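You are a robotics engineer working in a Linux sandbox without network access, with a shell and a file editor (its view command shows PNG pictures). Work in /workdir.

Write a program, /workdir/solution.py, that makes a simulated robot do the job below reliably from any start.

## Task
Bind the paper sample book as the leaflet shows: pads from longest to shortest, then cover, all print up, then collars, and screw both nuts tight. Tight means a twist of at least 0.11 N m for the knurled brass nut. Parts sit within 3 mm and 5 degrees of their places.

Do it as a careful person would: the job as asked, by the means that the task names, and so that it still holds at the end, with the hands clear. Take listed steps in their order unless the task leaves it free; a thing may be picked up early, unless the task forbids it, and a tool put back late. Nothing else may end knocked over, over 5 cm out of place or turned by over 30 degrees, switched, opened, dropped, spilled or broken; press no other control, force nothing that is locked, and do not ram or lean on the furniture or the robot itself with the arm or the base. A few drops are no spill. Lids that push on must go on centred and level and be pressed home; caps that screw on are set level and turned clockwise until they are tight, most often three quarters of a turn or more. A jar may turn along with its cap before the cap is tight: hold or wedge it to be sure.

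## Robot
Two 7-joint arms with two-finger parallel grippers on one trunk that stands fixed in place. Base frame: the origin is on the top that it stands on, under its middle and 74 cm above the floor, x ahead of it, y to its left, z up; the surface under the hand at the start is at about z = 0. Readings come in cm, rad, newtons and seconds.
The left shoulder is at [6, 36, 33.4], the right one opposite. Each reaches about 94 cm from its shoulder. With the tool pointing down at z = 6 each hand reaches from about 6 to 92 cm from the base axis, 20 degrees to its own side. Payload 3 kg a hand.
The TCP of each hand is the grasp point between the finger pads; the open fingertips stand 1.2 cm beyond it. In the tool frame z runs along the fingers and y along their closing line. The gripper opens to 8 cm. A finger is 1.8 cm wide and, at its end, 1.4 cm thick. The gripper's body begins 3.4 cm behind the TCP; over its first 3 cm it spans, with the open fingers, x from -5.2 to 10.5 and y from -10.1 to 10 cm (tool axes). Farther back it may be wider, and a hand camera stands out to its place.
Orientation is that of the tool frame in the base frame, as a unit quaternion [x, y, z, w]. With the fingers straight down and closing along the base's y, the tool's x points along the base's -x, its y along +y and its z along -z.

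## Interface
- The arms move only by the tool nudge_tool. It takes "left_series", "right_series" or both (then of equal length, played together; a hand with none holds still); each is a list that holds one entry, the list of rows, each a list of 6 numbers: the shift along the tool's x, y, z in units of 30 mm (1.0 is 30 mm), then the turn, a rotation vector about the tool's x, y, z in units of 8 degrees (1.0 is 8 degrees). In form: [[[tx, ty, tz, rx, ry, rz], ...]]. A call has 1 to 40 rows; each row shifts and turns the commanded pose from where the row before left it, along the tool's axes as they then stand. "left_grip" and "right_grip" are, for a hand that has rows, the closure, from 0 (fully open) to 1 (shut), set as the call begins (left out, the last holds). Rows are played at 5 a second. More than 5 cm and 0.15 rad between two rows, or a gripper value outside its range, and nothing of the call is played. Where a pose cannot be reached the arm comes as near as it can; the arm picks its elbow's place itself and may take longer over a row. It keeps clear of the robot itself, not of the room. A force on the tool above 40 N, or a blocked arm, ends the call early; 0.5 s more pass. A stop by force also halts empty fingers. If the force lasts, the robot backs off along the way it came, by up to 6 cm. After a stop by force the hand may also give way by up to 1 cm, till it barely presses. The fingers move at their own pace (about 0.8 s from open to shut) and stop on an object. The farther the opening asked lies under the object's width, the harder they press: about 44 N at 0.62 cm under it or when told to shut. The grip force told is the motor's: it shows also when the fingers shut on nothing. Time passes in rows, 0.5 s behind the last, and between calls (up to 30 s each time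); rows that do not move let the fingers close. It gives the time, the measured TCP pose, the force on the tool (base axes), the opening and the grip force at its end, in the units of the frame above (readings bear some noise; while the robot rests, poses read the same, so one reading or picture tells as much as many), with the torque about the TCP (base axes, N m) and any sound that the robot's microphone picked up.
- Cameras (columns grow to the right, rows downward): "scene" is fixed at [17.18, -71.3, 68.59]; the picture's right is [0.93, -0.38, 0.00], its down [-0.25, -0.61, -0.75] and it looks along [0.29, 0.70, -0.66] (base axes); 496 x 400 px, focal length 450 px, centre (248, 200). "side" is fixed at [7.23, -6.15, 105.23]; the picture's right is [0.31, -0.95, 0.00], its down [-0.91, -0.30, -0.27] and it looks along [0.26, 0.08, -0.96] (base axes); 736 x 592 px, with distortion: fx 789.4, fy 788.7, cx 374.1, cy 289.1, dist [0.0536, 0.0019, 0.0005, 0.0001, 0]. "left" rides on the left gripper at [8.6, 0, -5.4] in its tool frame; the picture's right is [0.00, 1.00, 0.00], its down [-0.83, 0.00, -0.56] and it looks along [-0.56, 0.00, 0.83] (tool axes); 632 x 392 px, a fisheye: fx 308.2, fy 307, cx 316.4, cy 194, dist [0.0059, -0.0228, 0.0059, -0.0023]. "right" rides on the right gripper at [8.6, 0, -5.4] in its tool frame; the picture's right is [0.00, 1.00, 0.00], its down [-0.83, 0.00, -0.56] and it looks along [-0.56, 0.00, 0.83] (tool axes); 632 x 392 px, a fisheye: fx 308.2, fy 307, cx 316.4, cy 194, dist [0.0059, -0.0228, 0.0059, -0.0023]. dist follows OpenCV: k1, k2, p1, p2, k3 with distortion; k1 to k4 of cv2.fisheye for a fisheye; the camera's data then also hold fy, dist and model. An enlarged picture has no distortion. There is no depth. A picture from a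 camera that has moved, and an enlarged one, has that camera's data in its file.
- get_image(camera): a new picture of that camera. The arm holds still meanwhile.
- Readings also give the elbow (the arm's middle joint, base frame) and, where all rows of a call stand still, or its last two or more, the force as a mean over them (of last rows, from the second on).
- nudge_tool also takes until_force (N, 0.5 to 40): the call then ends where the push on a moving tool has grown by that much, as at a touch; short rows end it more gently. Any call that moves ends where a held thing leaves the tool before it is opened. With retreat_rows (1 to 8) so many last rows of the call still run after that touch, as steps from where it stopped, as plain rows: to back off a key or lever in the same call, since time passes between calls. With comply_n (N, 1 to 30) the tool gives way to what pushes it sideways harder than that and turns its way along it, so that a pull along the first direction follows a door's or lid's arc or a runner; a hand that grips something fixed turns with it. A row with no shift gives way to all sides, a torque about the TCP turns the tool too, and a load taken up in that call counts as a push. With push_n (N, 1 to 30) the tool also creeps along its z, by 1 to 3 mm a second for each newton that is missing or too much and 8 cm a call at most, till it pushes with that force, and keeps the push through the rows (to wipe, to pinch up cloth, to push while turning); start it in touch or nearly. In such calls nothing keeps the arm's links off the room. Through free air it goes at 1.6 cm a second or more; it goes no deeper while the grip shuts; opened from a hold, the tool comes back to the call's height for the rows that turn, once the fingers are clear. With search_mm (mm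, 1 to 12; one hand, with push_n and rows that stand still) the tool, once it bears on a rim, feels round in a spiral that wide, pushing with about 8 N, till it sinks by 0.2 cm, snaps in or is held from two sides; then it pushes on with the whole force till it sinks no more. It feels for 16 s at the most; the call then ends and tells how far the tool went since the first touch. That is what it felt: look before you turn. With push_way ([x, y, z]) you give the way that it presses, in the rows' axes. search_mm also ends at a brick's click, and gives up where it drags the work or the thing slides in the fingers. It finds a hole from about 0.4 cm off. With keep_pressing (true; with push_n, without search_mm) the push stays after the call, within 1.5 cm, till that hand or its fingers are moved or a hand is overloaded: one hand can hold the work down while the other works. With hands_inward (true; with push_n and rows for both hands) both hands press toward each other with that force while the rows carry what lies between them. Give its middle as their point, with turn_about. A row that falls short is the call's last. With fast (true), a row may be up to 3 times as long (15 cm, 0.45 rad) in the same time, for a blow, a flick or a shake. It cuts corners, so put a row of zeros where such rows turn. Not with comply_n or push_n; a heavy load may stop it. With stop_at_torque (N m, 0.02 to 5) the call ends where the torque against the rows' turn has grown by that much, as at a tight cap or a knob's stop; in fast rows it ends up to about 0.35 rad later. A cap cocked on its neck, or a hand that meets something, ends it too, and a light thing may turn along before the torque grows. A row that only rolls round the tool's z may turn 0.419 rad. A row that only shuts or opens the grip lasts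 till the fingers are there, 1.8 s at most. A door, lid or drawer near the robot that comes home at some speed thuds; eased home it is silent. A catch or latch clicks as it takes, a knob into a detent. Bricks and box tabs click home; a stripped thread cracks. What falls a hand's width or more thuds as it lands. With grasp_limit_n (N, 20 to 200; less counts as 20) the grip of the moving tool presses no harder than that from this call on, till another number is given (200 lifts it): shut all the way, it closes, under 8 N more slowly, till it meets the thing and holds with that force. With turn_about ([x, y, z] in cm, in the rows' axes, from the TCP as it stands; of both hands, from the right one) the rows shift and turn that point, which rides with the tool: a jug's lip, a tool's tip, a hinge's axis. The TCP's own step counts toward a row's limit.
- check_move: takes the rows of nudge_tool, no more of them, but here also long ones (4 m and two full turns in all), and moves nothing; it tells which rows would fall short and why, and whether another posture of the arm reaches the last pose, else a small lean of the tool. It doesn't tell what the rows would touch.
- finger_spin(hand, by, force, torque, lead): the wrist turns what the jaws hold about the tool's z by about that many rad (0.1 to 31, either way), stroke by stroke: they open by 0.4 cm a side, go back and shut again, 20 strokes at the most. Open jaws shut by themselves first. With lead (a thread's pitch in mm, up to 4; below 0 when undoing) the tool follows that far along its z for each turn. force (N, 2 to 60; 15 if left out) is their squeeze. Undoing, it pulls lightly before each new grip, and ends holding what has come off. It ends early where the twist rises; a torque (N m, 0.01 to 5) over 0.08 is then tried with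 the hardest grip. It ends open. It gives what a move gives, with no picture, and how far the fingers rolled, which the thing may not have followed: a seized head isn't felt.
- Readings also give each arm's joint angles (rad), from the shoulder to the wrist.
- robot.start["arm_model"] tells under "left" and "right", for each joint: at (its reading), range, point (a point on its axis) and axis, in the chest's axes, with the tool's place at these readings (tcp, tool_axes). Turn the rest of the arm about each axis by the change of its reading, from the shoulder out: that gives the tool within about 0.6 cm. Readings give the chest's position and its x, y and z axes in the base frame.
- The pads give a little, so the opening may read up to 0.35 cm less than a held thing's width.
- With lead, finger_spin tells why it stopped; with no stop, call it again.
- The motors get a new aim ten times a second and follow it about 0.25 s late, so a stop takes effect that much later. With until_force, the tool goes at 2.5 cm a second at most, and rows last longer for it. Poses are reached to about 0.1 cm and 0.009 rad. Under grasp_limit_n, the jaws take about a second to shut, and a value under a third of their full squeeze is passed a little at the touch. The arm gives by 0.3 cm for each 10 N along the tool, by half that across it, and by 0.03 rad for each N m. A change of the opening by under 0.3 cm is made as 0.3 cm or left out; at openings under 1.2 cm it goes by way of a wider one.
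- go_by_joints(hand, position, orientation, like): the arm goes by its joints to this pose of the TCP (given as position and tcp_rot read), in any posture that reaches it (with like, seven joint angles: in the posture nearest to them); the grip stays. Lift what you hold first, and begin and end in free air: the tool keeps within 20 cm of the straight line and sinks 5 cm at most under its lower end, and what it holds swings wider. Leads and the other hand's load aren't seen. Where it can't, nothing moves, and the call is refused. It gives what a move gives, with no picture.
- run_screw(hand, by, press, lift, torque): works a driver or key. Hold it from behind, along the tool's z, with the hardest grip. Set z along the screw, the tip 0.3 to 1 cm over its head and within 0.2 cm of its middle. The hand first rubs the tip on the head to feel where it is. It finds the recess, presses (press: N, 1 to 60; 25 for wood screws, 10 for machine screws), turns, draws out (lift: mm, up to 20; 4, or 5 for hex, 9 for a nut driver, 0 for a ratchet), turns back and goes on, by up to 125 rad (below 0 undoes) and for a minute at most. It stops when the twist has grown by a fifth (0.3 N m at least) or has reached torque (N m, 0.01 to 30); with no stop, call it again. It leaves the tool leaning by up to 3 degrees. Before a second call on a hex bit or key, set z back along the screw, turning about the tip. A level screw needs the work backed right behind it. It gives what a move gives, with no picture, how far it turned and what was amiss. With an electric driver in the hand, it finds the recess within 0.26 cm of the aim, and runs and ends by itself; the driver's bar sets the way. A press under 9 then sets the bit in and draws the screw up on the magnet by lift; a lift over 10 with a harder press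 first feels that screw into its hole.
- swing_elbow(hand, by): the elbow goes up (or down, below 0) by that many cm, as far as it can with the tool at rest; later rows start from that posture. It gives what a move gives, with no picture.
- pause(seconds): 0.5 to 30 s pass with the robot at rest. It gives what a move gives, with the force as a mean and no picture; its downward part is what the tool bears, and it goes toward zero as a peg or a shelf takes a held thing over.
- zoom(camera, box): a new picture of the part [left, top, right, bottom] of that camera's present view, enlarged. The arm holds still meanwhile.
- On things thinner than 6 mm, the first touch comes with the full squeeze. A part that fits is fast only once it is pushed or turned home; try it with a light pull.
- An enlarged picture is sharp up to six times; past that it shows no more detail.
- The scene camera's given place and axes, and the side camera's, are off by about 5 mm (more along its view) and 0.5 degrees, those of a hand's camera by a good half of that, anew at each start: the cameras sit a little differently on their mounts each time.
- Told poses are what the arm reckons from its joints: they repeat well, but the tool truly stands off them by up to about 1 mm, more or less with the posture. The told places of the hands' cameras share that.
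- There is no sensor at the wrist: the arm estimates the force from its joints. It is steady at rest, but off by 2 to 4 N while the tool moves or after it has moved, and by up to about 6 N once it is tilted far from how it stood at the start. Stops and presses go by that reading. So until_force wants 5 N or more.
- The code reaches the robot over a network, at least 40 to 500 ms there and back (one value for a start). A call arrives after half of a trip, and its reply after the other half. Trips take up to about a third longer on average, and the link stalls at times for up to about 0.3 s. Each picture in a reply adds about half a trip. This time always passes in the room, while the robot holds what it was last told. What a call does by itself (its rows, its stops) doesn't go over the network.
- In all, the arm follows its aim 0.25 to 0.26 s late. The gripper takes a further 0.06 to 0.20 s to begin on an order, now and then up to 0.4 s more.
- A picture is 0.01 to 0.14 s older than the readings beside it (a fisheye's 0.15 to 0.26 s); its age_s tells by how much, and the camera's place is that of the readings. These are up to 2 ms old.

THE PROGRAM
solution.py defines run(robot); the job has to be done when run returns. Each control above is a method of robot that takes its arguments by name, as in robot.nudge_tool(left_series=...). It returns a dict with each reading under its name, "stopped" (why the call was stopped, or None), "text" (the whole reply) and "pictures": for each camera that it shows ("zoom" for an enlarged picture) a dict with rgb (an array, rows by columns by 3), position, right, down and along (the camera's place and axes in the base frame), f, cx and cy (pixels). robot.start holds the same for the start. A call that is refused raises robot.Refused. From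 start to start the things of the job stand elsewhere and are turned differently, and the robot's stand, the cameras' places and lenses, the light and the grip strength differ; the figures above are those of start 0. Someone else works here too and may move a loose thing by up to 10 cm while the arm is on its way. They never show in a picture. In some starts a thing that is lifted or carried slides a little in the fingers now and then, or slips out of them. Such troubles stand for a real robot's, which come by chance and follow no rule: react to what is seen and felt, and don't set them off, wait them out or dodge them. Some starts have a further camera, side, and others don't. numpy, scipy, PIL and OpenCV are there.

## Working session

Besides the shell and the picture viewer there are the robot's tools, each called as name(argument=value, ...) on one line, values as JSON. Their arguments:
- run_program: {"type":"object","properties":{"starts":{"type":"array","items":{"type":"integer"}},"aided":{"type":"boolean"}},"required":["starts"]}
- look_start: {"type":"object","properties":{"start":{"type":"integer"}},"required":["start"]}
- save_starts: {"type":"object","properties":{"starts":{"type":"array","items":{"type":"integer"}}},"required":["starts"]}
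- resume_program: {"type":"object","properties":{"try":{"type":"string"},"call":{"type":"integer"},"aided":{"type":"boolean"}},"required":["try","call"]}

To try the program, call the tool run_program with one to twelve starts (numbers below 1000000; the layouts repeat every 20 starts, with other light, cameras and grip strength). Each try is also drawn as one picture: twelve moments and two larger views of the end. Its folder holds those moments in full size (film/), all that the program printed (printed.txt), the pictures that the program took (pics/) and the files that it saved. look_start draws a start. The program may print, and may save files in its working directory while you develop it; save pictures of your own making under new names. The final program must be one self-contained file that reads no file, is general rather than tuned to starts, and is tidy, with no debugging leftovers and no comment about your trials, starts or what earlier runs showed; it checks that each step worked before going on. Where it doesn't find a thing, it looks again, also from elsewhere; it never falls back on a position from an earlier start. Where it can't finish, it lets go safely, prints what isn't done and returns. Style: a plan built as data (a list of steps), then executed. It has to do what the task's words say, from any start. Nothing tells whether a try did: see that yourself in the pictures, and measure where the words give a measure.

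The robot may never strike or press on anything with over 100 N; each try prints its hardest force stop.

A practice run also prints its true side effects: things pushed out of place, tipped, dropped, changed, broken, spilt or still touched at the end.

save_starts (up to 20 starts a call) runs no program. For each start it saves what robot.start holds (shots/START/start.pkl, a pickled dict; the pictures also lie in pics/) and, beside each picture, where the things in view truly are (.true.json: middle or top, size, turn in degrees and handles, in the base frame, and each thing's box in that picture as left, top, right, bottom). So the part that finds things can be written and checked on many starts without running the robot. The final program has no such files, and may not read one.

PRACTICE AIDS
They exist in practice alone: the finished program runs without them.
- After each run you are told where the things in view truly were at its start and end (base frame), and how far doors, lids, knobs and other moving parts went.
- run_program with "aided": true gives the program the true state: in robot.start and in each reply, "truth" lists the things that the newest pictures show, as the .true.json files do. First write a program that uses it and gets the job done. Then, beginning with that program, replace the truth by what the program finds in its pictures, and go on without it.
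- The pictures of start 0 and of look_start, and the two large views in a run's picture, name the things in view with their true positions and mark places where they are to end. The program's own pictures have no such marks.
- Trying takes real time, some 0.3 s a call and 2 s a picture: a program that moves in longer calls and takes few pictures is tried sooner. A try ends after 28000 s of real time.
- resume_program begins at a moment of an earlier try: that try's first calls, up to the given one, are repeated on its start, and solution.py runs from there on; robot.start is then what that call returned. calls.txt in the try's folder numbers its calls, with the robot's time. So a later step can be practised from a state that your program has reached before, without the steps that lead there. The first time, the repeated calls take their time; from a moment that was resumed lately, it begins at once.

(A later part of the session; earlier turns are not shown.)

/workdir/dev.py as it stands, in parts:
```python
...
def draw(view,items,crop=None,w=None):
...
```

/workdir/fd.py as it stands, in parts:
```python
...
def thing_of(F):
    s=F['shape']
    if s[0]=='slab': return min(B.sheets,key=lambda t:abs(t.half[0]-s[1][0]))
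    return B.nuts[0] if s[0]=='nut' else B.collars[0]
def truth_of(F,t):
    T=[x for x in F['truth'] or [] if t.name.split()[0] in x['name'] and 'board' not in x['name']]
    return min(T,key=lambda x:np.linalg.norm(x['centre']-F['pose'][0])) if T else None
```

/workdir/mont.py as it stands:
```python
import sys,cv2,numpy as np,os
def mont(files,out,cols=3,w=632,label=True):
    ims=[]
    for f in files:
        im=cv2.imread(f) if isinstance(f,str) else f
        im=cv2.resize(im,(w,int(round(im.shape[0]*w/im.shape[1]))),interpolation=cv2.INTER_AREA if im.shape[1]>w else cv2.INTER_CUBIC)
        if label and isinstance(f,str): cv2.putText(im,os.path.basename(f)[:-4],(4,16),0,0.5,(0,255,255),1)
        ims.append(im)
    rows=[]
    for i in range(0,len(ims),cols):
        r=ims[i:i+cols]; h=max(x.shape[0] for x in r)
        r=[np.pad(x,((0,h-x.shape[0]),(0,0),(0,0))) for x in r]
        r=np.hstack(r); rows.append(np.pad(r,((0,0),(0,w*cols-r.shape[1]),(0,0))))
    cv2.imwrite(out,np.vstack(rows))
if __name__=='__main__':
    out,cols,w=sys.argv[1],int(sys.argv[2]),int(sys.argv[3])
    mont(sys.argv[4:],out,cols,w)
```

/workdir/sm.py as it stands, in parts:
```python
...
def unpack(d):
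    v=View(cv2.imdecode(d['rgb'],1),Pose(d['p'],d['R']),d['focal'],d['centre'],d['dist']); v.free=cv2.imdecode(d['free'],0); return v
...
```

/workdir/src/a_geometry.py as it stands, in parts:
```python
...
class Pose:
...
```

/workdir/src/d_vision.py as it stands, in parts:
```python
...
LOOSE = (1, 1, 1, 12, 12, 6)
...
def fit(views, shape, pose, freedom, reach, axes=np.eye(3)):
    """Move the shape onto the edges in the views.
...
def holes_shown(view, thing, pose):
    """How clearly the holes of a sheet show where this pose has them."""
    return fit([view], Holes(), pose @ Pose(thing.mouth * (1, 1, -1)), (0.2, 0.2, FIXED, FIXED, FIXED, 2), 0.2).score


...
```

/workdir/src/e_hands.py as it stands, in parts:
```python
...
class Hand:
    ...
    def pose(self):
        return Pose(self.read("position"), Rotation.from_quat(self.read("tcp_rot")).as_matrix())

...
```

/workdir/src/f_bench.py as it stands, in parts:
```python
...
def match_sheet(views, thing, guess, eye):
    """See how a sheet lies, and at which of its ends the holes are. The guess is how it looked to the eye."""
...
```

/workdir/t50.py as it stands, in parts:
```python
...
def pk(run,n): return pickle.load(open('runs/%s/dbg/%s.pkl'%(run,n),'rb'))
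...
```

```bash
cd /workdir && cat src/d_vision.py
```

```text
# ------------------------------------------------------------------------------------ vision

Match = namedtuple("Match", "pose score")

FIXED = 1e-3
LOOSE = (1, 1, 1, 12, 12, 6)
ROUGHLY = (0.3, 0.3, 0.3, 12, 12, 12)
LEVEL = (1, 1, 1, FIXED, FIXED, 4)
LYING_FLAT = (1, 1, FIXED, FIXED, FIXED, 4)


class View:
    """A picture with its camera. `free` marks the pixels that the hand itself does not cover."""

    def __init__(self, rgb, camera, focal, centre, dist=None):
        self.rgb, self.camera, self.focal, self.centre, self.dist = rgb, camera, focal, centre, dist
        self.free = np.ones(rgb.shape[:2], np.uint8)

    def project(self, points):
        d = (np.asarray(points, float) - self.camera.p) @ self.camera.R
        if self.dist is None:
            return self.centre + self.focal * d[..., :2] / np.maximum(d[..., 2:], 0.05)
        theta = np.arctan2(np.linalg.norm(d[..., :2], axis=-1, keepdims=True), d[..., 2:])
        theta = np.minimum(theta, 1.4)
        bent = theta * (1 + sum(k * theta ** (2 * i + 2) for i, k in enumerate(self.dist)))
        return self.centre + self.focal * bent * unit(d[..., :2])

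    def scale_at(self, point):
        """Pixels per cm."""
        across = self.project(point + 0.1 * self.camera.R[:, :2].T) - self.project(point)
        return 10 * np.linalg.norm(across, axis=1).min()

    def point_at(self, pixel, z):
        ray = self.camera.R @ np.append((pixel - self.centre) / self.focal, 1)
        return self.camera.p + ray * (z - self.camera.p[2]) / ray[2]

    @staticmethod
    def sample(image, pixels):
        if len(pixels) == 0:
            return np.zeros(0)
        grid = np.asarray(pixels, np.float32).reshape(len(pixels), -1, 2)
        values = cv2.remap(image, grid[..., 0], grid[..., 1], cv2.INTER_LINEAR)
        return values.reshape(np.shape(pixels)[:-1] + image.shape[2:])

    def sees(self, points):
        return self.sample(self.free, self.project(points)) > 0

    def cover(self, corners):
        """Mark what lies within the outline of these points as hidden."""
        outline = cv2.convexHull(np.clip(self.project(corners), -4000, 4000).astype(np.int32))
        cv2.fillConvexPoly(self.free, outline, 0)

    def without(self, outlines):
        view = View(self.rgb, self.camera, self.focal, self.centre, self.dist)
        view.free = self.free.copy()
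        for corners in outlines:
            view.cover(corners)
        return view

    def from_above(self, middle, size, scale):
        """The same sight as a camera that looks straight down would have it, at so many pixels per cm."""
        camera = Pose(self.camera.p, np.diag([1.0, -1.0, -1.0]))
        width, height = (np.array(size) * scale).astype(int)
        centre = np.array([width, height]) / 2 - scale * ((middle - camera.p) @ camera.R)[:2]
        u, v = np.meshgrid(np.arange(width) - width / 2, np.arange(height) - height / 2)
        pixels = self.project(middle + (u[..., None] * X - v[..., None] * Y) / scale)
        blur = 0.4 * self.scale_at(middle) / scale
        rgb = cv2.GaussianBlur(self.rgb, (0, 0), blur) if blur > 0.5 else self.rgb
        view = View(self.sample(rgb, pixels), camera, np.full(2, scale * (camera.p[2] - middle[2])), centre)
        view.free = self.sample(self.free, pixels)
        return view

    @cached_property
    def edge_field(self):
        """Squared colour gradient, as a vector at twice its angle so that the sign drops out."""
        image = cv2.GaussianBlur(np.log(self.rgb.astype(np.float32) + 20), (0, 0), 0.9)
        grey = image.mean(axis=2, keepdims=True)
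        image = grey + 1.6 * (image - grey)
        gx, gy = (cv2.Sobel(image, cv2.CV_32F, *d, scale=1 / 8) for d in ((1, 0), (0, 1)))
        field = np.dstack([(gx * gx - gy * gy).sum(axis=2), 2 * (gx * gy).sum(axis=2)])
        return field * cv2.erode(self.free, np.ones((7, 7), np.uint8))[..., None]

    @cached_property
    def faint(self):
        """The gradient of an edge that is just worth noticing."""
        strength = np.sqrt(np.linalg.norm(self.edge_field, axis=2))
        return max(0.012, 2.5 * np.median(strength[strength > 0]))

    @cached_property
    def soft_field(self):
        """The edge field with all clear edges made alike, and a little blurred."""
        field = self.edge_field / (np.linalg.norm(self.edge_field, axis=2, keepdims=True) + self.faint ** 2)
        return cv2.split(cv2.GaussianBlur(field, (0, 0), 1.2))

    @cached_property
    def tints(self):
        return tint(self.rgb)

    def colour_share(self, colour, points):
        alike = likeness(self.sample(self.tints, self.project(points)), colour)
        return np.average(alike, weights=self.sees(points) + 1e-6)

    def colour_contrast(self, thing, pose, rivals=()):
        """How much more a flat thing's colour shows just inside its outline than outside, and than rival colours."""
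        t = np.linspace(-1, 1, 15)
        rim = np.array([(a, b, 0) for side in (-1, 1) for s in t for a, b in ((side, s), (s, side))])
        inside, outside = (pose @ (rim * (thing.half + margin)) for margin in (-0.6, 1.0))
        shares = [self.colour_share(colour, inside) for colour in (thing.colour, *rivals)]
        return 2 * shares[0] - max(shares) - 0.5 * self.colour_share(thing.colour, outside)

    def patch_of(self, colour, near):
        """The pixels of a patch of this colour: a large one, close to the point."""
        unlike = [np.square(self.tints - tint(other)).sum(axis=2) for other in (colour, *PALETTE)]
        mask = cv2.morphologyEx((unlike[0] == np.min(unlike, axis=0)) * self.free, cv2.MORPH_OPEN, np.ones((5, 5)))
        _, labels, stats, middles = cv2.connectedComponentsWithStats(mask)
        scale = self.scale_at(near)
        merit = np.minimum(stats[:, 4] / scale ** 2, 60) / (36 + np.square((middles - self.project(near)) / scale).sum(1))
        merit[0] = 0
        return np.argwhere(labels == merit.argmax())[:, ::-1]

    def drawn(self, shape, pose, anywhere=False):
        """The shape's visible edge points, their pixels and their normals in the picture."""
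        edges = shape.visible_edges(pose.inverse @ self.camera.p)
        if not anywhere:
            edges = edges[self.sees(pose @ edges[:, :3])]
        points = pose @ edges[:, :3]
        pixels = self.project(points)
        along = unit(self.project(points + 0.02 * edges[:, 3:] @ pose.R.T) - pixels)
        return points, pixels, along[:, ::-1] * [1, -1]

    def nearest_edges(self, pixels, normals, reach):
        """Offsets along the normals to the likeliest edges within reach pixels, and how clear they are."""
        offsets = np.linspace(-reach, reach, 2 * int(reach + 1) + 1)
        field = self.sample(self.edge_field, pixels[:, None] + offsets[:, None] * normals[:, None])
        strength = np.sqrt(np.maximum(0, (field * doubled(normals)[:, None]).sum(axis=2)))
        before, here, after = strength[:, :-2], strength[:, 1:-1], strength[:, 2:]
        clarity = here ** 2 / (here ** 2 + self.faint ** 2) * ((here >= before) & (here > after))
        best = (clarity * here ** 0.25 * np.exp(-1.5 * (offsets[1:-1] / reach) ** 2)).argmax(axis=1)
        at = np.arange(len(pixels)), best
        vertex = 0.5 * (before[at] - after[at]) / np.minimum(before[at] - 2 * here[at] + after[at], -1e-9)
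        return offsets[best + 1] + np.clip(vertex, -0.5, 0.5) * (offsets[1] - offsets[0]), clarity[at]


def doubled(normals):
    return np.column_stack([normals[:, 0] ** 2 - normals[:, 1] ** 2, 2 * normals[:, 0] * normals[:, 1]])


def two_directions(normals):
    """Split edge points into those that run along the outline's main direction and the others."""
    directions = doubled(normals)
    major = directions @ directions.mean(axis=0) > 0
    return [major, ~major] if 0 < major.sum() < len(major) else [major | True] * 2


def tint(rgb):
    """Two axes of hue that hardly change with the light and, counting for little, the brightness."""
    rgb = np.asarray(rgb, np.float32)
    brightness = rgb.max(axis=-1, keepdims=True) + 30
    hue = rgb @ np.array([[0.71, -0.71, 0], [0.41, 0.41, -0.82]], np.float32).T / brightness
    return np.concatenate([hue, 0.2 * np.log(brightness)], axis=-1)


def likeness(tints, colour):
    return np.exp(-0.5 * ((tints - tint(colour)) ** 2).sum(axis=-1) / 0.1 ** 2)


def fit(views, shape, pose, freedom, reach, axes=np.eye(3)):
    """Move the shape onto the edges in the views.

    freedom: the expected error of the given pose along (cm) and about (degrees) the axes.
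    reach: how far (cm) to look for edges at first. The score is the share of edges confirmed.
    """
    stiffness = 1 / np.r_[freedom[:3], np.radians(freedom[3:])] ** 2
    scales = [view.scale_at(pose.p) for view in views]
    moved, score = np.zeros(6), 0.0
    for width in np.repeat(np.geomspace(max(reach, 0.07), 0.07, 4), 3):
        normal, gradient, confirmed = np.diag(stiffness), -stiffness * moved, []
        for view, scale in zip(views, scales):
            points, pixels, normals = view.drawn(shape, pose)
            if len(points) < 12:
                continue
            span = max(width * scale, 2.5)
            offsets, clarity = view.nearest_edges(pixels, normals, span)
            motions = [a for a in axes.T] + [np.cross(a, points - pose.p) for a in axes.T]
            J = np.column_stack([((view.project(points + 1e-3 * m) - pixels) * normals).sum(axis=1) * 1e3
                                 for m in motions])
            weights = clarity / (1 + (2.5 * offsets / span) ** 2) / (0.5 * span) ** 2
            normal, gradient = normal + J.T @ (weights[:, None] * J), gradient + J.T @ (weights * offsets)
            close = clarity * np.exp(-0.5 * (offsets / max(0.035 * scale, 1.0)) ** 2)
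            confirmed.append(0.5 * close.mean() + 0.5 * min(close[group].mean() for group in two_directions(normals)))
        if not confirmed:
            return Match(pose, 0.0)
        step = np.linalg.solve(normal, gradient)
        moved += step
        pose = Pose(pose.p + axes @ step[:3], Rotation.from_rotvec(axes @ step[3:]).as_matrix() @ pose.R)
        score = float(np.mean(confirmed))
    return Match(pose, score)


def poses_by_colour(views, thing, guess):
    """Poses in which a sheet would just cover the patches of its colour near the guess; the best first."""
    def pose_of(x):
        return Pose(x[:3], Rotation.from_euler("ZYX", 10 * x[3:], degrees=True).as_matrix())

    def misfit(x):
        corners = pose_of(x) @ thing.corners
        gaps = [((view.project(corners) @ compass).max(axis=0) - extent) / scale for view, extent, scale in patches]
        return np.concatenate([*gaps, [3 * min(corners[:, 2].min(), 0)]])

    compass = circle((0, 0, 0), 1, 24)[:, :2].T
    patches = [(view, (view.patch_of(thing.colour, guess.p) @ compass).max(axis=0), view.scale_at(guess.p))
               for view in views]
    results = [least_squares(misfit, np.r_[guess.p[:2], 3, np.array(angles) / 10], loss="soft_l1", f_scale=0.15, max_nfev=25)
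               for angles in itertools.product(guess.yaw + np.array([0, 60, 120]), (-25, 25), (-30, 30))]
    poses = [pose_of(result.x) for result in sorted(results, key=lambda result: result.cost)]
    return [pose if pose.tilt < 90 else overturned(pose) for pose in poses]


def holes_shown(view, thing, pose):
    """How clearly the holes of a sheet show where this pose has them."""
    return fit([view], Holes(), pose @ Pose(thing.mouth * (1, 1, -1)), (0.2, 0.2, FIXED, FIXED, FIXED, 2), 0.2).score


def shows_print(view, thing, pose):
    """Whether there is lettering near the end of a sheet that has no holes."""
    zone = itertools.product(np.linspace(0.4, 3, 40) - thing.half[0], np.linspace(-2, 2, 40), thing.half[2:])
    strength = np.linalg.norm(view.sample(view.edge_field, view.project(pose @ list(zone))), axis=1)
    return np.sqrt(np.percentile(strength, 95)) > 2.5 * view.faint


def sweep(view, shape, pose, colour=None):
    """Slide the shape, at the height and turn of the pose, over a view from above; gives a score for each pixel.

    Edges of both directions have to be there, so that a mere straight line scores low.
    """
    _, pixels, normals = view.drawn(shape, pose, anywhere=True)
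    size = max(view.free.shape)
    offsets = np.round(np.clip(pixels - view.project(pose.p), -size, size)).astype(int)
    half = np.abs(offsets).max() + 5
    directions, agreement = doubled(normals), []
    for group in two_directions(normals):
        kernel = np.zeros((2 * half + 1, 2 * half + 1, 2), np.float32)
        np.add.at(kernel, (offsets[group, 1] + half, offsets[group, 0] + half), directions[group] / group.sum())
        agreement.append(sum(correlate(*pair) for pair in zip(view.soft_field, cv2.split(kernel))))
    score = 0.65 * np.minimum(*agreement) + 0.35 * np.maximum(*agreement)
    if colour is not None:
        body = np.zeros(kernel.shape[:2], np.float32)
        cv2.fillConvexPoly(body, cv2.convexHull((offsets + half).astype(np.int32)), 1)
        ring = cv2.dilate(body, np.ones((11, 11))) - body
        score += 0.35 * correlate(likeness(view.tints, colour) * view.free, body / body.sum() - 0.5 * ring / ring.sum())
    return score


def correlate(image, kernel):
    return cv2.filter2D(image, -1, kernel, borderType=cv2.BORDER_CONSTANT)


def peak(view, score, pose):
    v, u = np.unravel_index(score.argmax(), score.shape)
    return Match(Pose(view.point_at(np.array([u, v]), pose.p[2]), pose.R), float(score[v, u]))


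def search(view, shape, poses, colour, count, apart):
    """The likeliest places of the shape in a view from above; the poses give its heights and turns."""
    scores = np.array([sweep(view, shape, pose, colour) for pose in poses])
    score, index = scores.max(axis=0), scores.argmax(axis=0)
    found = []
    for _ in range(count):
        v, u = np.unravel_index(score.argmax(), score.shape)
        found.append(peak(view, score, poses[index[v, u]]))
        cv2.circle(score, (int(u), int(v)), int(apart * view.scale_at(poses[0].p)), -9, -1)
    return found


def likeliest(view, shape, poses, colour=None, bonus=0.0):
    """Each of the poses, slid to where it suits a view from above best; the best first."""
    matches = [peak(view, sweep(view, shape, pose, colour) + bonus, pose) for pose in poses]
    return sorted(matches, key=lambda match: -match.score)


def best_of(matches):
    return max(matches, key=lambda match: match.score)


def identify(views, shape, poses, freedom, play, good, axes=np.eye(3), colour=None):
    """Fit the shape from the first pose. Unless that turns out good, try all poses, each slid by up to `play` cm."""
    best = fit(views, shape, poses[0], freedom, 0.25, axes)
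    if best.score >= good:
        return best
    size = 2 * (np.linalg.norm(shape.half) + play) + 1
    patch = views[0].from_above(poses[0].p, (size, size), np.clip(200 / size, 9, 26))
    near = np.zeros(patch.free.shape, np.float32)
    cv2.circle(near, (len(near) // 2,) * 2, int(play * len(near) / size), 1, -1)
    starts = likeliest(patch, shape, poses, colour, bonus=near)[:8]
    return best_of([best] + [fit(views, shape, start.pose, freedom, 0.25, axes) for start in starts])
```

```bash
cd /workdir && cat src/e_hands.py src/z_debug.py exp/awk.py exp/drop.py
```

```text
# ------------------------------------------------------------------------------------- hands

FINGER_REACH = 1.28
FINGER_HALF_WIDTH = 0.9
FULL_OPENING = 8.0


class Setback(Exception):
    """Something did not go as meant; the step begins again with a fresh look."""


def lofted(first, second, spacing):
    """Points on the faces of the solid between two sections, each given as (z, x from, x to, y from, y to)."""
    counts = (np.maximum(np.abs(np.diff(first[1:])), np.abs(np.diff(second[1:])))[::2] / spacing).astype(int) + 2
    levels = np.linspace(first, second, int(abs(second[0] - first[0]) / (2 * spacing)) + 2)
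    return np.array([(x, y, z) for k, (z, x0, x1, y0, y1) in enumerate(levels)
                     for i, x in enumerate(np.linspace(x0, x1, counts[0]))
                     for j, y in enumerate(np.linspace(y0, y1, counts[1]))
                     if k == 0 or i in (0, counts[0] - 1) or j in (0, counts[1] - 1)])


FINGER_PAD = lofted((FINGER_REACH, -0.9, 0.9, 0, 1.4), (-0.7, -0.9, 0.9, 0, 1.5), 0.4)
FINGER_LINK = lofted((-0.7, -0.9, 0.9, 0.3, 1.5), (-3.4, -1, 1, 1.5, 3.1), 0.8)
HAND_BODY = np.vstack([lofted((-3.0, -2.4, 2.4, -10.4, 10.4), (-8, -2.6, 2.6, -10.4, 10.4), 1.3),
                       lofted((-4.2, -5.6, -2, -2, 2), (-8.7, -5.6, -2, -2, 2), 1.2),
                       lofted((-4.8, 9.2, 10.4, -2.4, 2.4), (-6.1, 6.8, 11, -2.4, 2.4), 1.0),
                       lofted((-9, -5, 5, -5, 5), (-24, -6, 6, -6, 6), 3.5)])


def finger_parts(opening):
    return [(part + opening / 2 * Y) * [1, side, 1] for part in (FINGER_PAD, FINGER_LINK) for side in (1, -1)]


def finger_drop(pitch):
    """How far the fingers' lowest corner lies under the TCP."""
    return FINGER_REACH * np.cos(np.radians(pitch)) + FINGER_HALF_WIDTH * abs(np.sin(np.radians(pitch)))


def sameness(a, b):
    """1 for two tool poses that are alike; falls off as they have the fingers and the wrist in other places."""
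    marks = np.array([(0, 2, 1), (0, -2, 1), (0, 0, -2)])
    return max(np.exp(-np.square(a @ marks - b @ (marks * (1, side, 1))).sum(axis=1).max() / 2) for side in (1, -1))


class Link:
    """The robot, with its latest readings."""

    def __init__(self, robot):
        self.robot, self.reading = robot, robot.start

    def call(self, control, **arguments):
        try:
            reply = getattr(self.robot, control)(**arguments)
        except self.robot.Refused as refusal:
            raise Setback(f"{control} was refused: {refusal}") from refusal
        if "left_position" in reply:
            self.reading = reply
        return reply


class Hand:
    """One arm with its gripper and camera. `aim` follows the commanded pose, `hold` is the load's pose in the tool."""

    def __init__(self, link, side, shoulder, middle_yaw):
        self.link, self.side, self.shoulder, self.middle_yaw = link, side, np.array(shoulder), middle_yaw
        self.aim = self.pose
        self.lens = link.reading["pictures"][side]
        axes = np.column_stack([self.lens["right"], self.lens["down"], self.lens["along"]])
        self.mount = self.pose.inverse @ Pose(self.lens["position"], Rotation.from_matrix(axes).as_matrix())
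        self.calibrated = False
        self.load = self.hold = self.posture = None

    def read(self, name):
        return self.link.reading[f"{self.side}_{name}"]

    @property
    def pose(self):
        return Pose(self.read("position"), Rotation.from_quat(self.read("tcp_rot")).as_matrix())

    @property
    def opening(self):
        return self.read("opening")

    def yaw_of(self, pose):
        """The tool's yaw, counted the way round that the wrist can go."""
        return wrap(heading(pose.R[:, 1]) - 90, self.middle_yaw)

    def strain(self, pose):
        """Grows as the wrist comes so near the shoulder that the arm can hardly fold enough."""
        return max(0, 31 - np.linalg.norm((pose @ (-20 * Z))[:2] - self.shoulder)) / 3

    def path(self, waypoints, step, swing=7.0):
        poses = []
        for a, b in zip([self.aim, *waypoints], waypoints):
            spin = self.yaw_of(b) - self.yaw_of(a)
            lean = rotvec(turn(Z, -spin) @ b.R @ a.R.T)
            n = int(max(np.linalg.norm(b.p - a.p) / step, np.hypot(spin, np.degrees(np.linalg.norm(lean))) / swing)) + 1
            poses += [Pose(a.p + t * (b.p - a.p), turn(Z, t * spin) @ Rotation.from_rotvec(t * lean).as_matrix() @ a.R)
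                      for t in np.arange(1, n + 1) / n]
        return poses

    def rows(self, poses):
        """Rows through the poses, and where they end; the rounding of each row is made up for in the next."""
        rows, at = [], self.aim
        for pose in poses:
            step = at.inverse @ pose
            shift, spin = np.round(step.p, 2), np.round(rotvec(step.R), 3)
            rows.append([float(v) for v in (*shift / 3, *np.degrees(spin) / 8)])
            at = at @ Pose(shift, Rotation.from_rotvec(spin).as_matrix())
        return rows, at

    def reaches(self, *waypoints):
        rows, _ = self.rows(self.path(waypoints, 60, 50))
        return "fall short" not in self.link.call("check_move", **{f"{self.side}_series": [rows]})["text"]

    def play(self, poses, opening=None, **options):
        """Go through the poses. False if the tool, feeling its way as the options ask, did not get to their end."""
        if opening is not None:
            options[f"{self.side}_grip"] = float(1 - opening / FULL_OPENING)
        for first in range(0, len(poses), 40):
            rows, end = self.rows(poses[first:first + 40])
            stopped = self.link.call("nudge_tool", **{f"{self.side}_series": [rows]}, **options)["stopped"]
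            astray = np.linalg.norm(self.pose.p - end.p) > 0.8 or np.linalg.norm(rotvec(self.pose.R @ end.R.T)) > 0.06
            self.aim = self.pose if stopped or astray else end
            if self.load and (self.opening < 0.35 or "left the tool" in (stopped or "")):
                self.lose_load()
            if (stopped or astray) and ("until_force" in options or "push_n" in options):
                return False
            if stopped or astray:
                raise Setback(f"the {self.side} hand did not get through: {stopped or 'it fell short'}")
        return True

    def lose_load(self):
        thing, self.load = self.load, None
        thing.pose = self.pose @ self.hold
        raise Setback(f"the {thing.name} slipped out of the fingers")

    def move(self, *waypoints, step=3.0, **options):
        return self.play(self.path(waypoints, step), **options)

    def feel(self, goal, step=0.12, force=6.5):
        """Go slowly toward the goal until something is in the way; gives how far short of it the tool is."""
        for _ in range(3):
            start = self.aim
            if self.move(goal, step=step, until_force=force):
                return 0.0
            if np.linalg.norm(self.aim.p - start.p) < 0.15:
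                break
        return float(np.linalg.norm(self.aim.p - goal.p))

    def settle(self, goal, point=(0, 0, 0), tolerance=0.05):
        """Go to the goal and trim the aim until this point of the tool is where it should be."""
        self.move(goal, goal, step=1.5)
        for gain in (0.7, 0.5, 0.4, 0.3, 0.3, 0.3):
            error = goal @ point - self.pose @ point
            if np.hypot(*error[:2]) < tolerance and abs(error[2]) < 0.12:
                break
            trimmed = self.aim.shifted(gain * error)
            self.move(trimmed, trimmed)

    def roll(self, degrees, opening):
        """Set the fingers, then turn about the tool's axis; clockwise from above if it points down."""
        angles = np.linspace(0, degrees, int(abs(degrees) / 21) + 2)
        self.play([self.aim @ Pose(R=turn(Z, angle)) for angle in angles], opening, grasp_limit_n=200)

    def swing(self, axis, degrees, about):
        self.play([self.aim.turned(turn(axis, angle), about) for angle in np.linspace(0, degrees, 15)])

    def open(self, opening):
        self.load = None
        self.move(self.aim, opening=opening)

    def close(self, force):
        self.move(self.aim, opening=0.0, grasp_limit_n=force)

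    def rise(self, *heights):
        """Go straight up to the first of these heights that the arm can reach."""
        poses = [self.aim.at_height(z) for z in heights if z > self.aim.p[2]]
        for pose in itertools.islice(filter(self.reaches, poses), 1):
            self.move(pose, step=0.8)

    def keep_posture(self, goal):
        """Go to the goal by the joints, if the arm has drifted from the posture that it had at the first call."""
        joints = np.array(self.read("joint angles"))
        if self.posture is None:
            self.posture = joints
        if np.abs(joints - self.posture).max() > 0.2 or np.linalg.norm(goal.p - self.aim.p) > 2:
            self.link.call("go_by_joints", hand=self.side, position=goal.p.tolist(), like=self.posture.tolist(),
                           orientation=Rotation.from_matrix(goal.R).as_quat().tolist())
            self.aim = self.pose

    def view_of(self, picture, pose, opening):
        focal = np.array([picture["f"], picture.get("fy", picture["f"])])
        centre = np.array([picture["cx"], picture["cy"]]) - 0.5
        view = View(picture["rgb"], pose @ self.mount, focal, centre, picture.get("dist"))
        for part in finger_parts(opening):
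            view.cover(pose @ part)
        return view

    def lens_at(self, pose, opening):
        """The camera's geometry with the tool at this pose, for planning."""
        return self.view_of(self.lens, pose, opening)

    def look(self, points=None):
        """The camera's whole picture, or an enlarged one of the part that holds the points."""
        if points is None:
            picture = self.link.call("get_image", camera=self.side)["pictures"][self.side]
        else:
            picture = self.link.call("zoom", camera=self.side, box=self.box_around(points))["pictures"]["zoom"]
        view = self.view_of(picture, self.pose, self.opening)
        view.free[view.rgb.max(axis=2) < 5] = 0
        return view

    def box_around(self, points):
        pixels = self.lens_at(self.pose, self.opening).project(points)
        size = np.array(self.lens["rgb"].shape[1::-1])
        middle = np.clip((pixels.min(axis=0) + pixels.max(axis=0)) / 2, 12, size - 12)
        half = np.minimum(np.maximum(np.ptp(pixels, axis=0) / 2 + 8, 45), np.minimum(middle, size - middle))
        return [int(v) for v in (*middle - half, *middle + half)]




# ======================= development appendix =======================
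import os, pickle, sys, time, traceback
_CFG = dict(probe=False, resume=None, stop=None, pics=True, skip=(), limit=7200)
#CFG#
_LOG = open('log.txt', 'w'); _T0 = time.time(); _S = dict(calls=0, pic=0, binder=None)
os.makedirs('dbg', exist_ok=True)
def _f(v, n=2): return '[' + ' '.join(('%.*f' % (n, x)) for x in np.ravel(v)) + ']'
def _log(*a): print(*a, file=_LOG, flush=True)
def _who(skip=2):
    f = sys._getframe(skip); names = []
    while f and len(names) < 3:
        n = f.f_code.co_name
        if not n.startswith(('_', '<')) and n not in ('call', 'drive', 'play', 'move', 'best_of', 'carry_out', 'run'): names.append(n)
        f = f.f_back
    return '<'.join(names)
_call0 = Link.call
def _call(self, control, **a):
    if time.time() - _S.get('t1', time.time()) > _CFG['limit']: raise _Stop
    try: r = _call0(self, control, **a)
    except Setback as e:
        _log('  REFUSED', control, str(e)[:300]); raise
    _S['calls'] += 1
    if control == 'check_move':
        if 'fall short' in r['text']: _log('  chk-no', _who(), r['text'][22:110].replace('\n', ' '))
    elif control in ('zoom', 'get_image'):
        if 'truth' in r: _S['truth'] = r['truth']
    else:
        h = a.get('hand') or ('left' if 'left_series' in a else 'right')
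        R = Rotation.from_quat(r[h + '_tcp_rot']).as_matrix()
        _log('  #%d %s %s t%.1f r%.0f %s y%.0f p%.0f o%.2f/%.0f F%s M%s' % (_S['calls'], h[0], _who(), r['clock'], time.time() - _S.setdefault('t1', time.time()), _f(r[h + '_position']), wrap(heading(R[:, 1]) - 90), np.degrees(np.arcsin(R[2, 0])),
             r[h + '_opening'], r[h + '_gripper_force'], _f(r[h + '_force'], 0), _f(r[h + '_moment'])), ('STOP ' + r['stopped'][:90]) if r['stopped'] else '', r.get('sound') or '',
             ' | '.join(l for l in r['text'].splitlines() if not l.startswith(('left_', 'right_', 'chest', 'clock')))[:500] if control == 'finger_spin' or 'stop_at_torque' in a else '', _f(r[h + '_joint angles']) if 'travel' in _who() or control == 'go_by_joints' else '')
    return r
Link.call = _call
def _draw(view, shape, pose, text):
    im = view.rgb[..., ::-1].copy()
    for u in view.drawn(shape, pose)[1]: cv2.circle(im, (int(u[0] * 16), int(u[1] * 16)), 14, (255, 0, 255), -1, cv2.LINE_AA, 4)
    cv2.putText(im, text, (3, 16), 0, 0.55, (0, 0, 0), 4); cv2.putText(im, text, (3, 16), 0, 0.55, (255, 255, 255), 1)
    return im
def _near(pose):
    T = [t for t in _S.get('truth') or [] if 'leaflet' not in t['name']]
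    if not T: return ''
    t = min(T, key=lambda t: np.linalg.norm(pose.p - t['centre']))
    return 'vs %s %s y%.0f T%s' % (t['name'][:12], _f(pose.p - t['centre']), t['yaw'], t['tilt'])
def _report(tag, views, shape, m, dt, extra=None):
    _S['pic'] += 1
    _log('  fit%03d %s s%.2f %s y%.1f T%.1f %.1fs' % (_S['pic'], tag, m.score, _f(m.pose.p), m.pose.yaw, m.pose.tilt, dt), _near(m.pose) if not isinstance(shape, Group) else '')
    if _CFG['pics']:
        cv2.imwrite('dbg/%03d_%s.jpg' % (_S['pic'], tag.split('<')[0]), np.hstack([_draw(v, shape, m.pose, '%d %s %.2f' % (_S['pic'], tag[:30], m.score)) for v in views]))
        vs = [dict(rgb=cv2.imencode('.jpg', v.rgb, [1, 96])[1], free=cv2.imencode('.png', v.free)[1], p=v.camera.p, R=v.camera.R, focal=v.focal, centre=v.centre, dist=v.dist) for v in views]
        sd = ('slab', shape.half, shape.holes) if isinstance(shape, Slab) else ('nut' if shape is NUT else 'collar',) if isinstance(shape, Turned) else ('group', [(s.z, s.r, s is NUT, o) for s, o in shape.members])
        pickle.dump(dict(views=vs, shape=sd, pose=(m.pose.p, m.pose.R), score=m.score, extra=extra, truth=_S.get('truth')), open('dbg/%03d.pkl' % _S['pic'], 'wb'))
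_identify0 = identify
def identify(views, shape, poses, freedom, play, good, axes=np.eye(3), colour=None):
    t = time.time(); m = _identify0(views, shape, poses, freedom, play, good, axes, colour)
    _report(_who(), views, shape, m, time.time() - t, dict(poses=[(p.p, p.R) for p in poses], freedom=freedom, play=play, good=good, axes=axes)); return m
_match0 = match_sheet
def match_sheet(views, thing, guess, eye):
    t = time.time(); m = _match0(views, thing, guess, eye)
    _report('sheet<' + _who(), views, thing.shape, m, time.time() - t, dict(poses=[(guess.p, guess.R)]))
    _log('    holes %.2f print %s alone %.2f' % (holes_shown(views[0], thing, m.pose), shows_print(views[0], thing, m.pose), fit(views[:1], thing.shape, m.pose, LOOSE, 0.25).score)); return m
def _wrap(cls, name, after):
    f0 = getattr(cls, name)
    def _w(self, *a, **k):
        t = time.time(); r = f0(self, *a, **k); after(self, a, r, time.time() - t); return r
    setattr(cls, name, _w)
def _after_survey(b, a, r, dt):
    _S['pic'] += 1; im = b.overview.rgb[..., ::-1].copy(); im = cv2.resize(im, None, fx=2, fy=2)
    for t in b.things:
        if t.pose:
            for u in b.overview.drawn(t.shape, t.pose)[1] * 2 + 0.5: cv2.circle(im, (int(u[0] * 16), int(u[1] * 16)), 12, (255, 0, 255), -1, cv2.LINE_AA, 4)
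    cv2.imwrite('dbg/%03d_survey.jpg' % _S['pic'], im)
    _log('  survey%03d %.1fs' % (_S['pic'], dt), ' '.join('%s%s%.0f' % (t.name[0], _f(t.pose.p[:2], 1), t.pose.yaw) for t in b.supports + [b.leaflet]), 'book', _f(b.book.p), '%.1f' % b.book.yaw)
_wrap(Bench, 'survey', _after_survey)
_wrap(Bench, 'refit_boards', lambda b, a, r, dt: _log('  boards', [(_f(t.pose.p[:2]), round(t.pose.yaw, 1)) for t in (*b.pad_boards, b.cover_board)]))
_wrap(Bench, 'calibrate', lambda b, a, r, dt: _log('  calibrated', a[0].side, _f(a[0].mount.p), _f(b.book.p)))
_wrap(Bench, 'refine', lambda b, a, r, dt: _log('  refined', a[0].name, '%.2f' % r.score, _f(r.pose.p), 'y%.1f T%.1f' % (r.pose.yaw, r.pose.tilt)))
_wrap(Bench, 'sweep_for', lambda b, a, r, dt: _log('  swept %.0fs' % dt, [(p.name, _f(p.pose.p), round(p.pose.tilt)) if p.pose else None for p in a[0]]))
_share0 = share_out
def share_out(parts, sightings, taken):
    r = _share0(parts, sightings, taken); _log('  share', [(p.name, round(m.score, 2), _f(m.pose.p, 1)) for p, m in r.items()]); return r
_wrap(Handler, 'choose_grasp', lambda b, a, r, dt: _log('  grasp %.1fs' % dt, a[0].side, a[1].name, r and ('cost %.2f' % r.cost, _f(r.hold.inverse.p), 'pitch %.0f' % np.degrees(np.arcsin((a[1].pose @ r.hold.inverse).R[2, 0])), _f(r.hold.R[:, 2]), round(r.opening, 2))))
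_wrap(Handler, 'way_out', lambda b, a, r, dt: _log('  way_out %.1fs' % dt, _f(r)))
_wrap(Handler, 'check_load', lambda b, a, r, dt: _log('  hold', _f(a[0].hold.p), 'mouth', _f(b.book.inverse @ a[0].pose @ a[0].hold @ a[0].load.mouth)))
_wrap(Binder, 'try_twist', lambda b, a, r, dt: _log('  TWIST %.2f' % r))
_wrap(Binder, 'gap_under_nut', lambda b, a, r, dt: _log('  GAP', a[0], '%.2f' % r, [(_f(t['centre']), t['yaw']) for t in _S.get('truth') or [] if 'nut' in t['name'] or 'back' in t['name']]))
def _nut_truth(b, tag):
    b.left.look(b.book @ box_corners((1.5, 3, 1)))
    _log('  NUTS', tag, [(_f(t['centre'][::2], 1), t['yaw']) for t in _S.get('truth') or [] if 'nut' in t['name'] or 'back' in t['name']])
_roll0 = Hand.roll
def _roll(self, degrees, opening):
    _roll0(self, degrees, opening)
    if _CFG['probe'] and degrees < 0 and sys._getframe(1).f_code.co_name == 'tighten_nut': _nut_truth(_S['binder'], 'stroke')
Hand.roll = _roll
_wrap(Binder, 'reach_for_nut', lambda b, a, r, dt: _CFG['probe'] and _nut_truth(b, 'reach'))
def _probe(b):
    for i in (0, 1):
        b.hover_over_nut(i, STROKE); b.right.close(20); b.reach_for_nut(i)
        _log('  PROBE', i)
        for k in range(14): b.try_twist()
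        _nut_truth(b, 'after14'); b.left.roll(-14 * TRIAL_TURN, NUT_CLEAR)
        for k in range(2):
            b.left.roll(2 * STROKE, NUT_HARD_GRIP); b.left.roll(-2 * STROKE, NUT_CLEAR); _nut_truth(b, 'extra')
        b.right.open(FULL_OPENING); b.leave_nut()
def _plain(o):
    if isinstance(o, Pose): return ('P', o.p, o.R)
    return o
def _unplain(o): return Pose(o[1], o[2]) if isinstance(o, tuple) and o and isinstance(o[0], str) and o[0] == 'P' else o
def _save(b, i):
    st = dict(index=i, calls=_S['calls'], book=_plain(b.book), things=[(_plain(t.pose), _plain(t.seat), t.bound) for t in b.things],
              hands=[{k: _plain(getattr(h, k)) for k in ('aim', 'lens', 'mount', 'calibrated', 'posture')} for h in (b.left, b.right)])
    pickle.dump(st, open('state%02d.pkl' % i, 'wb'))
_carry0 = Binder.carry_out
class _Stop(Exception): pass
def _carry(self, step):
    i = PLAN.index(step); _S['binder'] = self
    if _S.get('state'):
        st = _S['state']
        if i < st['index']: return True
        _S['state'] = None; _S['calls'] = st['calls']; self.book = _unplain(st['book'])
        for t, (p, s, bd) in zip(self.things, st['things']): t.pose, t.seat, t.bound = _unplain(p), _unplain(s), bd
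        for h, d in zip((self.left, self.right), st['hands']):
            for k, v in d.items(): setattr(h, k, _unplain(v))
        if '_experiment' in globals(): _experiment(self); raise _Stop
    if i in _CFG['skip']: return True
    if _CFG['stop'] is not None and _CFG['stop'] <= i < 18: return True
    _save(self, i); _log('== STEP %d %s calls %d clock %.0f real %.0f' % (i, step.title, _S['calls'], self.left.link.reading['clock'], time.time() - _T0))
    if _CFG['probe'] and i == 18 and all(n.bound for n in self.nuts) and not _S.get('probed'):
        _S['probed'] = True
        try: _probe(self)
        except Setback: pass
    def action(b, *a):
        try: step.action(b, *a)
        except (ValueError, cv2.error): _log('!! SETBACK CRASH', traceback.format_exc()); raise
    return _carry0(self, step._replace(action=action))
Binder.carry_out = _carry
_sb0 = Setback.__init__
def _sb(self, *a): _sb0(self, *a); _log('!! SETBACK', *a)
Setback.__init__ = _sb
_run0 = run
def run(robot):
    if _CFG['resume']:
        _S['state'] = pickle.load(open('/workdir/runs/' + _CFG['resume'], 'rb'))
        robot.start['pictures'] = {s: h['lens'] for s, h in zip(('left', 'right'), _S['state']['hands'])}
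    try: _run0(robot)
    except _Stop: pass
    except Exception:
        _log(traceback.format_exc()); raise
    import resource; _log('== END real %.0f rss %d MB' % (time.time() - _S.get('t1', _T0), resource.getrusage(0).ru_maxrss / 1024))

# practice only: let go of sheets at awkward places around the book, to exercise the recovery
import random
_D = dict(rng=None, done=set())
_slide0 = Binder.slide_on
def _slide(self):
    if _D['rng'] is None: _D['rng'] = random.Random(int(abs(self.book.p[1]) * 1e5) + _CFG.get('seed', 0))
    rng, hand, thing = _D['rng'], self.left, self.left.load
    if not thing.is_round and thing.name not in _D['done'] and rng.random() < _CFG.get('p', 0.6):
        _D['done'].add(thing.name); kind = rng.choice(_CFG.get('where', ['side', 'side', 'side', 'posts', 'posts', 'tail']))
        along, across = dict(side=(rng.uniform(-14, 1), rng.choice((-1, -1, -1, 1)) * rng.uniform(2.7, 5.0)), posts=(rng.uniform(-1, thing.half[0]), rng.uniform(-2.5, 2.5)),
                             tail=(rng.uniform(-20, -10), rng.uniform(-2.5, 2.5)))[kind]
        tool = self.over_seat(thing, hand.hold, 1.0); tool = tool.shifted((self.book @ (along, across, 0) - (tool @ hand.hold).p) * (X + Y))
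        self.travel(hand, tool); hand.load = None
        _log('!! TESTDROP', thing.name, kind, _f((hand.pose @ hand.hold).p))
        hand.open(7.0); hand.load = thing; hand.lose_load()
    return _slide0(self)
Binder.slide_on = _slide
_wrap(Handler, 'lay_flat', lambda b, a, r, dt: _log('  lay_flat', r))

# practice only: let go of the load at a random moment, to exercise the recovery
import random
_D = dict(plan=None, rng=None, done={})
_pick0 = Handler.take
def _pick(self, hand, thing, grasp, tool):
    if _D['rng'] is None: _D['rng'] = random.Random(int(abs(self.book.p[1]) * 1e5) + _CFG.get('seed', 0))
    rng = _D['rng']; n = _D['done'].get(id(thing), 0); _D['plan'] = None
    _pick0(self, hand, thing, grasp, tool)
    if n < 1 and rng.random() < _CFG.get('p', 0.6):
        _D['plan'] = rng.choice(_CFG.get('where', ['travel', 'travel', 'travel', 'across', 'across', 'above', 'entered'])); _D['done'][id(thing)] = n + 1
Handler.take = _pick
_play0 = Hand.play
def _play(self, poses, opening=None, **options):
    names = []; f = sys._getframe(1)
    while f: names.append(f.f_code.co_name); f = f.f_back
    names = [n for n in names if n != 'move']
    kind = {'travel': 'travel', 'enter': 'across', 'settle': 'above', 'pass_shoulder': 'entered'}.get(names[0])
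    if self.load and _D['plan'] and kind == _D['plan']:
        _D['plan'] = None; k = _D['rng'].randrange(len(poses)) if kind != 'entered' else 0
        if k: _play0(self, poses[:k], opening, **options)
        thing = self.load; self.load = None
        _log('!! TESTDROP', thing.name, kind, _f((self.pose @ self.hold).p))
        rest = poses[k:k + 2] if kind in ('travel', 'across') else [self.aim]
        _play0(self, rest, min(self.opening + 0.8, 8)); self.load = thing; self.lose_load()
    return _play0(self, poses, opening, **options)
Hand.play = _play
```

```bash
cd /workdir && sed -n 258,316p src/g_job.py; cat ls.sh lg.sh; cat t33.py | head -40; nproc
```

```text
            aside = upright.shifted(4.5 * outward)
            if self.has_room(start, 3.6, thing) and self.can_reach(hand, start) and self.can_reach(hand, aside):
                self.travel(hand, start.shifted(APPROACH * Z), opening=3.6)
                if hand.feel(start) > 0.5:
                    raise Setback(f"the fingers landed on the {thing.name}")
                hand.move(upright, step=0.4)
                hand.close(20)
                hand.move(upright.shifted(Z), aside.shifted(Z), step=0.8)
                hand.feel(aside)
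                hand.open(3.6)
                tipped = hand.aim.shifted(-3 * outward)
                hand.move(tipped, tipped.shifted(APPROACH * Z), step=0.4)
                thing.pose = level(thing.pose.p + 3.5 * outward, thing.pose.yaw)
                return True
        return self.drag(hand, thing, thing.pose.p + rising + 0.3 * (outward + Z), -6 * self.book.R[:, 0])

    def turn_over(self):
        """Pass the left hand's sheet to the right hand, which takes it from its other side and lays it down."""
        left, right, thing = self.left, self.right, self.left.load
        self.check_load(left)
        held_at = left.hold.inverse.p[0]
        grasp = next(sheet_grasps(thing, [held_at - np.copysign(2.8, held_at)], [0]))
        waiting = (overturned(HANDOVER) @ grasp.hold.inverse).turned(turn(Y, 180), HANDOVER.p).shifted(-8 * Y)
        self.travel(left, HANDOVER @ left.hold.inverse)
        self.travel(right, waiting, opening=grasp.opening)
        left.swing(Y, 90, HANDOVER.p)
        right.swing(Y, -90, HANDOVER.p)
        right.move(right.aim.shifted(8.1 * Y), step=0.8)
        self.grip(right, thing, grasp)
        left.open(grasp.opening)
        left.move(left.aim.shifted(8 * Y), step=1.5)
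        left.swing(Y, -90, HANDOVER.p)
        right.swing(Y, 90, HANDOVER.p)
        self.park(left)
        self.put_down(right)

    def rearrange(self, thing, grasps):
        """Move a thing that lies awkwardly to where the left hand can take it as it needs to."""
        hands = ((self.left, self.right), (self.right, self.left))
        on_edge = not thing.is_round and abs(thing.pose.R[2, 1]) > np.sin(np.radians(STEEP))
        last_resort = self.lay_flat if on_edge else self.drag_clear
        for means, (hand, other) in itertools.product((self.carry_aside, last_resort), hands):
            self.park(other)
            if means(hand, thing, grasps):
                return
        raise Setback(f"neither hand can get at the {thing.name}")

    def clear_hands(self):
        """Put down whatever is held, and raise both hands out of the way."""
        for hand in (self.left, self.right):
            if not hand.load and hand.read("gripper_force") > 5:
                hand.open(min(1.3 * hand.opening, FULL_OPENING))
            hand.rise(14, 11, 8)
            if hand.load:
                self.put_down(hand)


# ----------------------------------------------------------------------------------- binding

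#!/bin/bash
# compact log view: ls.sh run [pattern]
grep -E "${2:-STEP|SETBACK|REFUSED|STOP|END|Trace|Error}" /workdir/runs/$1*/log.txt -h | sed 's/ *$//' | cut -c1-${3:-170}
#!/bin/bash
# lg.sh run "from regex" nth lines [width]
f=$(ls -d /workdir/runs/$1*)/log.txt; n=$(grep -nE "$2" $f | sed -n "${3:-1}p" | cut -d: -f1)
tail -n +$n $f | grep -vE "boards|keep_posture|settle<|survey[0-9]|open<survey|<return_to" | head -${4:-20} | sed -E 's/ M\[[^]]*\]//; s/ +\[(-?[0-9.]+ ){6}-?[0-9.]+\]$//; s/ r[0-9]+ \[/ [/; s/ +$//; s/ [0-9.]+s vs / vs /; s/paper *//; s/^ +//' | cut -c1-${5:-170}
from t26 import *
import json,sys
def overviews(run):
    for j in sorted(glob.glob('runs/%s/pics/*_left.json'%run),key=lambda j:(len(j),j)):
        c=json.load(open(j))
        if np.linalg.norm(np.array(c['position'])-(15.4,0,35.4))<1.2: yield j,c
def view_of(b,run,j,c,cal=True):
    st=pickle.load(open('runs/%s/state01.pkl'%run,'rb')); h=b.left; lens=st['hands'][0]['lens']; c['rgb']=cv2.imread(j[:-4]+'png')[...,::-1].copy()
    st0=pickle.load(open('runs/%s/state00.pkl'%run,'rb')); m0=unplain(st0['hands'][0]['mount']); m1=unplain(st['hands'][0]['mount'])
    cam=Pose(c['position'],Rotation.from_matrix(np.column_stack([c['right'],c['down'],c['along']])).as_matrix())
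    tool=cam@m0.inverse; v=View(c['rgb'],tool@(m1 if cal else m0),np.array([c['f'],c['fy']]),np.array([c['cx'],c['cy']])-0.5,c['dist'])
    for part in finger_parts(1.5): v.cover(tool@part)
    v.free[v.rgb.max(axis=2)<5]=0
    return v
if __name__=='__main__':
  for run in sorted(os.path.basename(d) for d in glob.glob('runs/'+sys.argv[1])):
    O=list(overviews(run)); b=state(run,1); out=[]
    for k,cal in ((0,False),(1,True)):
        b.overview=view_of(b,run,*O[k],cal); t0=time.time()
        if k==0:
            for s in b.pad_boards+[b.mat]: s.pose=None
        for s in b.supports: s.pose=b.spot(s,hidden_by=b.sheets+b.supports,good=0.65)
        v=b.overview.without(t.pose@t.corners for t in b.sheets)
        out.append(' '.join('%s%s%.0f(%.2f)'%(t.name[0],np.round(t.pose.p[:2],1),t.pose.yaw,fit([v],t.shape,t.pose,LYING_FLAT,0.3).score+0.6*v.colour_contrast(t,t.pose)) for t in b.supports[1:])+' %.1fs'%(time.time()-t0))
    print(run,out[1],flush=True)
2
```

```bash
cd /workdir && cat > t58.py <<'EOF'
from t50 import *
want={('039','85','104'),('039','87','063'),('039','88','046'),('039','89','077'),('038','76','164')}
for r,s,n in sorted(want):
    run='%s_start%s'%(r,s); F=pk(run,n); t=thing_of(F); T=truth_of(F,t); g=Pose(*F['extra']['poses'][0])
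    V=[unpack(v) for v in F['views']]; m=match_sheet(V,t,g,np.array([15.4,0,35.4])); e=np.linalg.norm(m.pose.p-T['centre'])
    print(run,n,t.name,len(V),'T',T['tilt'],'score %.2f err %.2f tilt %.0f'%(m.score,e,m.pose.tilt),'holes %.2f'%holes_shown(V[0],t,m.pose))
    print('  ',[(o.name[:3],round(fit([V[0]],o.shape,m.pose@Pose((t.half[0]-o.half[0])*X),LOOSE,0.25).score,2)) for o in B.sheets])
    cv2.imwrite('/tmp/s_%s_%s.jpg'%(s,n),np.hstack([cv2.resize(draw(v,t.shape,m.pose),None,fx=392/v.rgb.shape[0],fy=392/v.rgb.shape[0]) for v in V]))
EOF
grep -n "def draw" -A8 dev.py; python3 t58.py
```

```text
13:def draw(view,items,crop=None,w=None):
14-    im=view.rgb[...,::-1].copy(); k=1
15-    allp=[]
16-    if crop is not None:
17-        pts=np.vstack([view.project(p@s.visible_edges(p.inverse@view.camera.p)[:,:3]) for s,p in items])
18-        c=(pts.min(0)+pts.max(0))/2; h=np.ptp(pts,axis=0).max()/2*crop+2; k=(w or 400)/(2*h)
19-        M=np.array([[k,0,-k*(c[0]-h)],[0,k,-k*(c[1]-h)]]); im=cv2.warpAffine(im,M,((w or 400),)*2,flags=cv2.INTER_CUBIC)
20-    else: M=np.array([[1,0,0],[0,1,0.]])
21-    for (s,p),col in zip(items,itertools.cycle([(255,0,255),(255,255,0),(0,255,255),(0,0,255)])):
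038_start76 164 cover 1 T 0 score 0.61 err 1.33 tilt 3 holes 0.54
   [('pur', 0.67), ('blu', 0.67), ('gre', 0.67), ('yel', 0.67), ('ora', 0.67), ('red', 0.67), ('pin', 0.63), ('whi', 0.61), ('cov', 0.61)]Traceback (most recent call last):
  File "/workdir/t58.py", line 8, in <module>
    cv2.imwrite('/tmp/s_%s_%s.jpg'%(s,n),np.hstack([cv2.resize(draw(v,t.shape,m.pose),None,fx=392/v.rgb.shape[0],fy=392/v.rgb.shape[0]) for v in V]))
                                                               ~~~~^^^^^^^^^^^^^^^^^^
  File "/workdir/dev.py", line 17, in draw
    pts=np.vstack([view.project(p@s.visible_edges(p.inverse@view.camera.p)[:,:3]) for s,p in items])
                                                                                             ^^^^^
TypeError: 'Slab' object is not iterable
```

```bash
cd /workdir && sed -i 's/draw(v,t.shape,m.pose)/draw(v,[(t.shape,m.pose)])/' t58.py && python3 t58.py && python3 - <<'EOF'
import cv2,glob,numpy as np
ims=[cv2.imread(f) for f in sorted(glob.glob('/tmp/s_*_*.jpg'))]
W=max(i.shape[1] for i in ims); print([i.shape for i in ims])
cv2.imwrite('/tmp/a.jpg',np.vstack([cv2.copyMakeBorder(i,0,0,0,W-i.shape[1],0) for i in ims[1:]]))
EOF
```

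```text
038_start76 164 cover 1 T 0 score 0.61 err 1.33 tilt 3 holes 0.54
   [('pur', 0.67), ('blu', 0.67), ('gre', 0.67), ('yel', 0.67), ('ora', 0.67), ('red', 0.67), ('pin', 0.63), ('whi', 0.61), ('cov', 0.61)]
039_start85 104 red pad 2 T 46 score 0.40 err 0.07 tilt 46 holes 0.87
   [('pur', 0.79), ('blu', 0.8), ('gre', 0.8), ('yel', 0.79), ('ora', 0.72), ('red', 0.69), ('pin', 0.58), ('whi', 0.6), ('cov', 0.57)]
039_start87 063 green pad 2 T 22 score 0.52 err 0.33 tilt 22 holes 0.79
   [('pur', 0.68), ('blu', 0.68), ('gre', 0.65), ('yel', 0.62), ('ora', 0.56), ('red', 0.56), ('pin', 0.55), ('whi', 0.57), ('cov', 0.52)]
039_start88 046 green pad 2 T 32 score 0.59 err 0.36 tilt 33 holes 0.95
   [('pur', 0.78), ('blu', 0.73), ('gre', 0.65), ('yel', 0.66), ('ora', 0.61), ('red', 0.51), ('pin', 0.52), ('whi', 0.49), ('cov', 0.41)]
039_start89 077 red pad 1 T 176 score 0.67 err 0.17 tilt 4 holes 0.93
   [('pur', 0.78), ('blu', 0.79), ('gre', 0.79), ('yel', 0.58), ('ora', 0.59), ('red', 0.67), ('pin', 0.63), ('whi', 0.72), ('cov', 0.61)]
[(392, 392, 3), (392, 784, 3), (392, 784, 3), (392, 784, 3), (392, 392, 3)]
```

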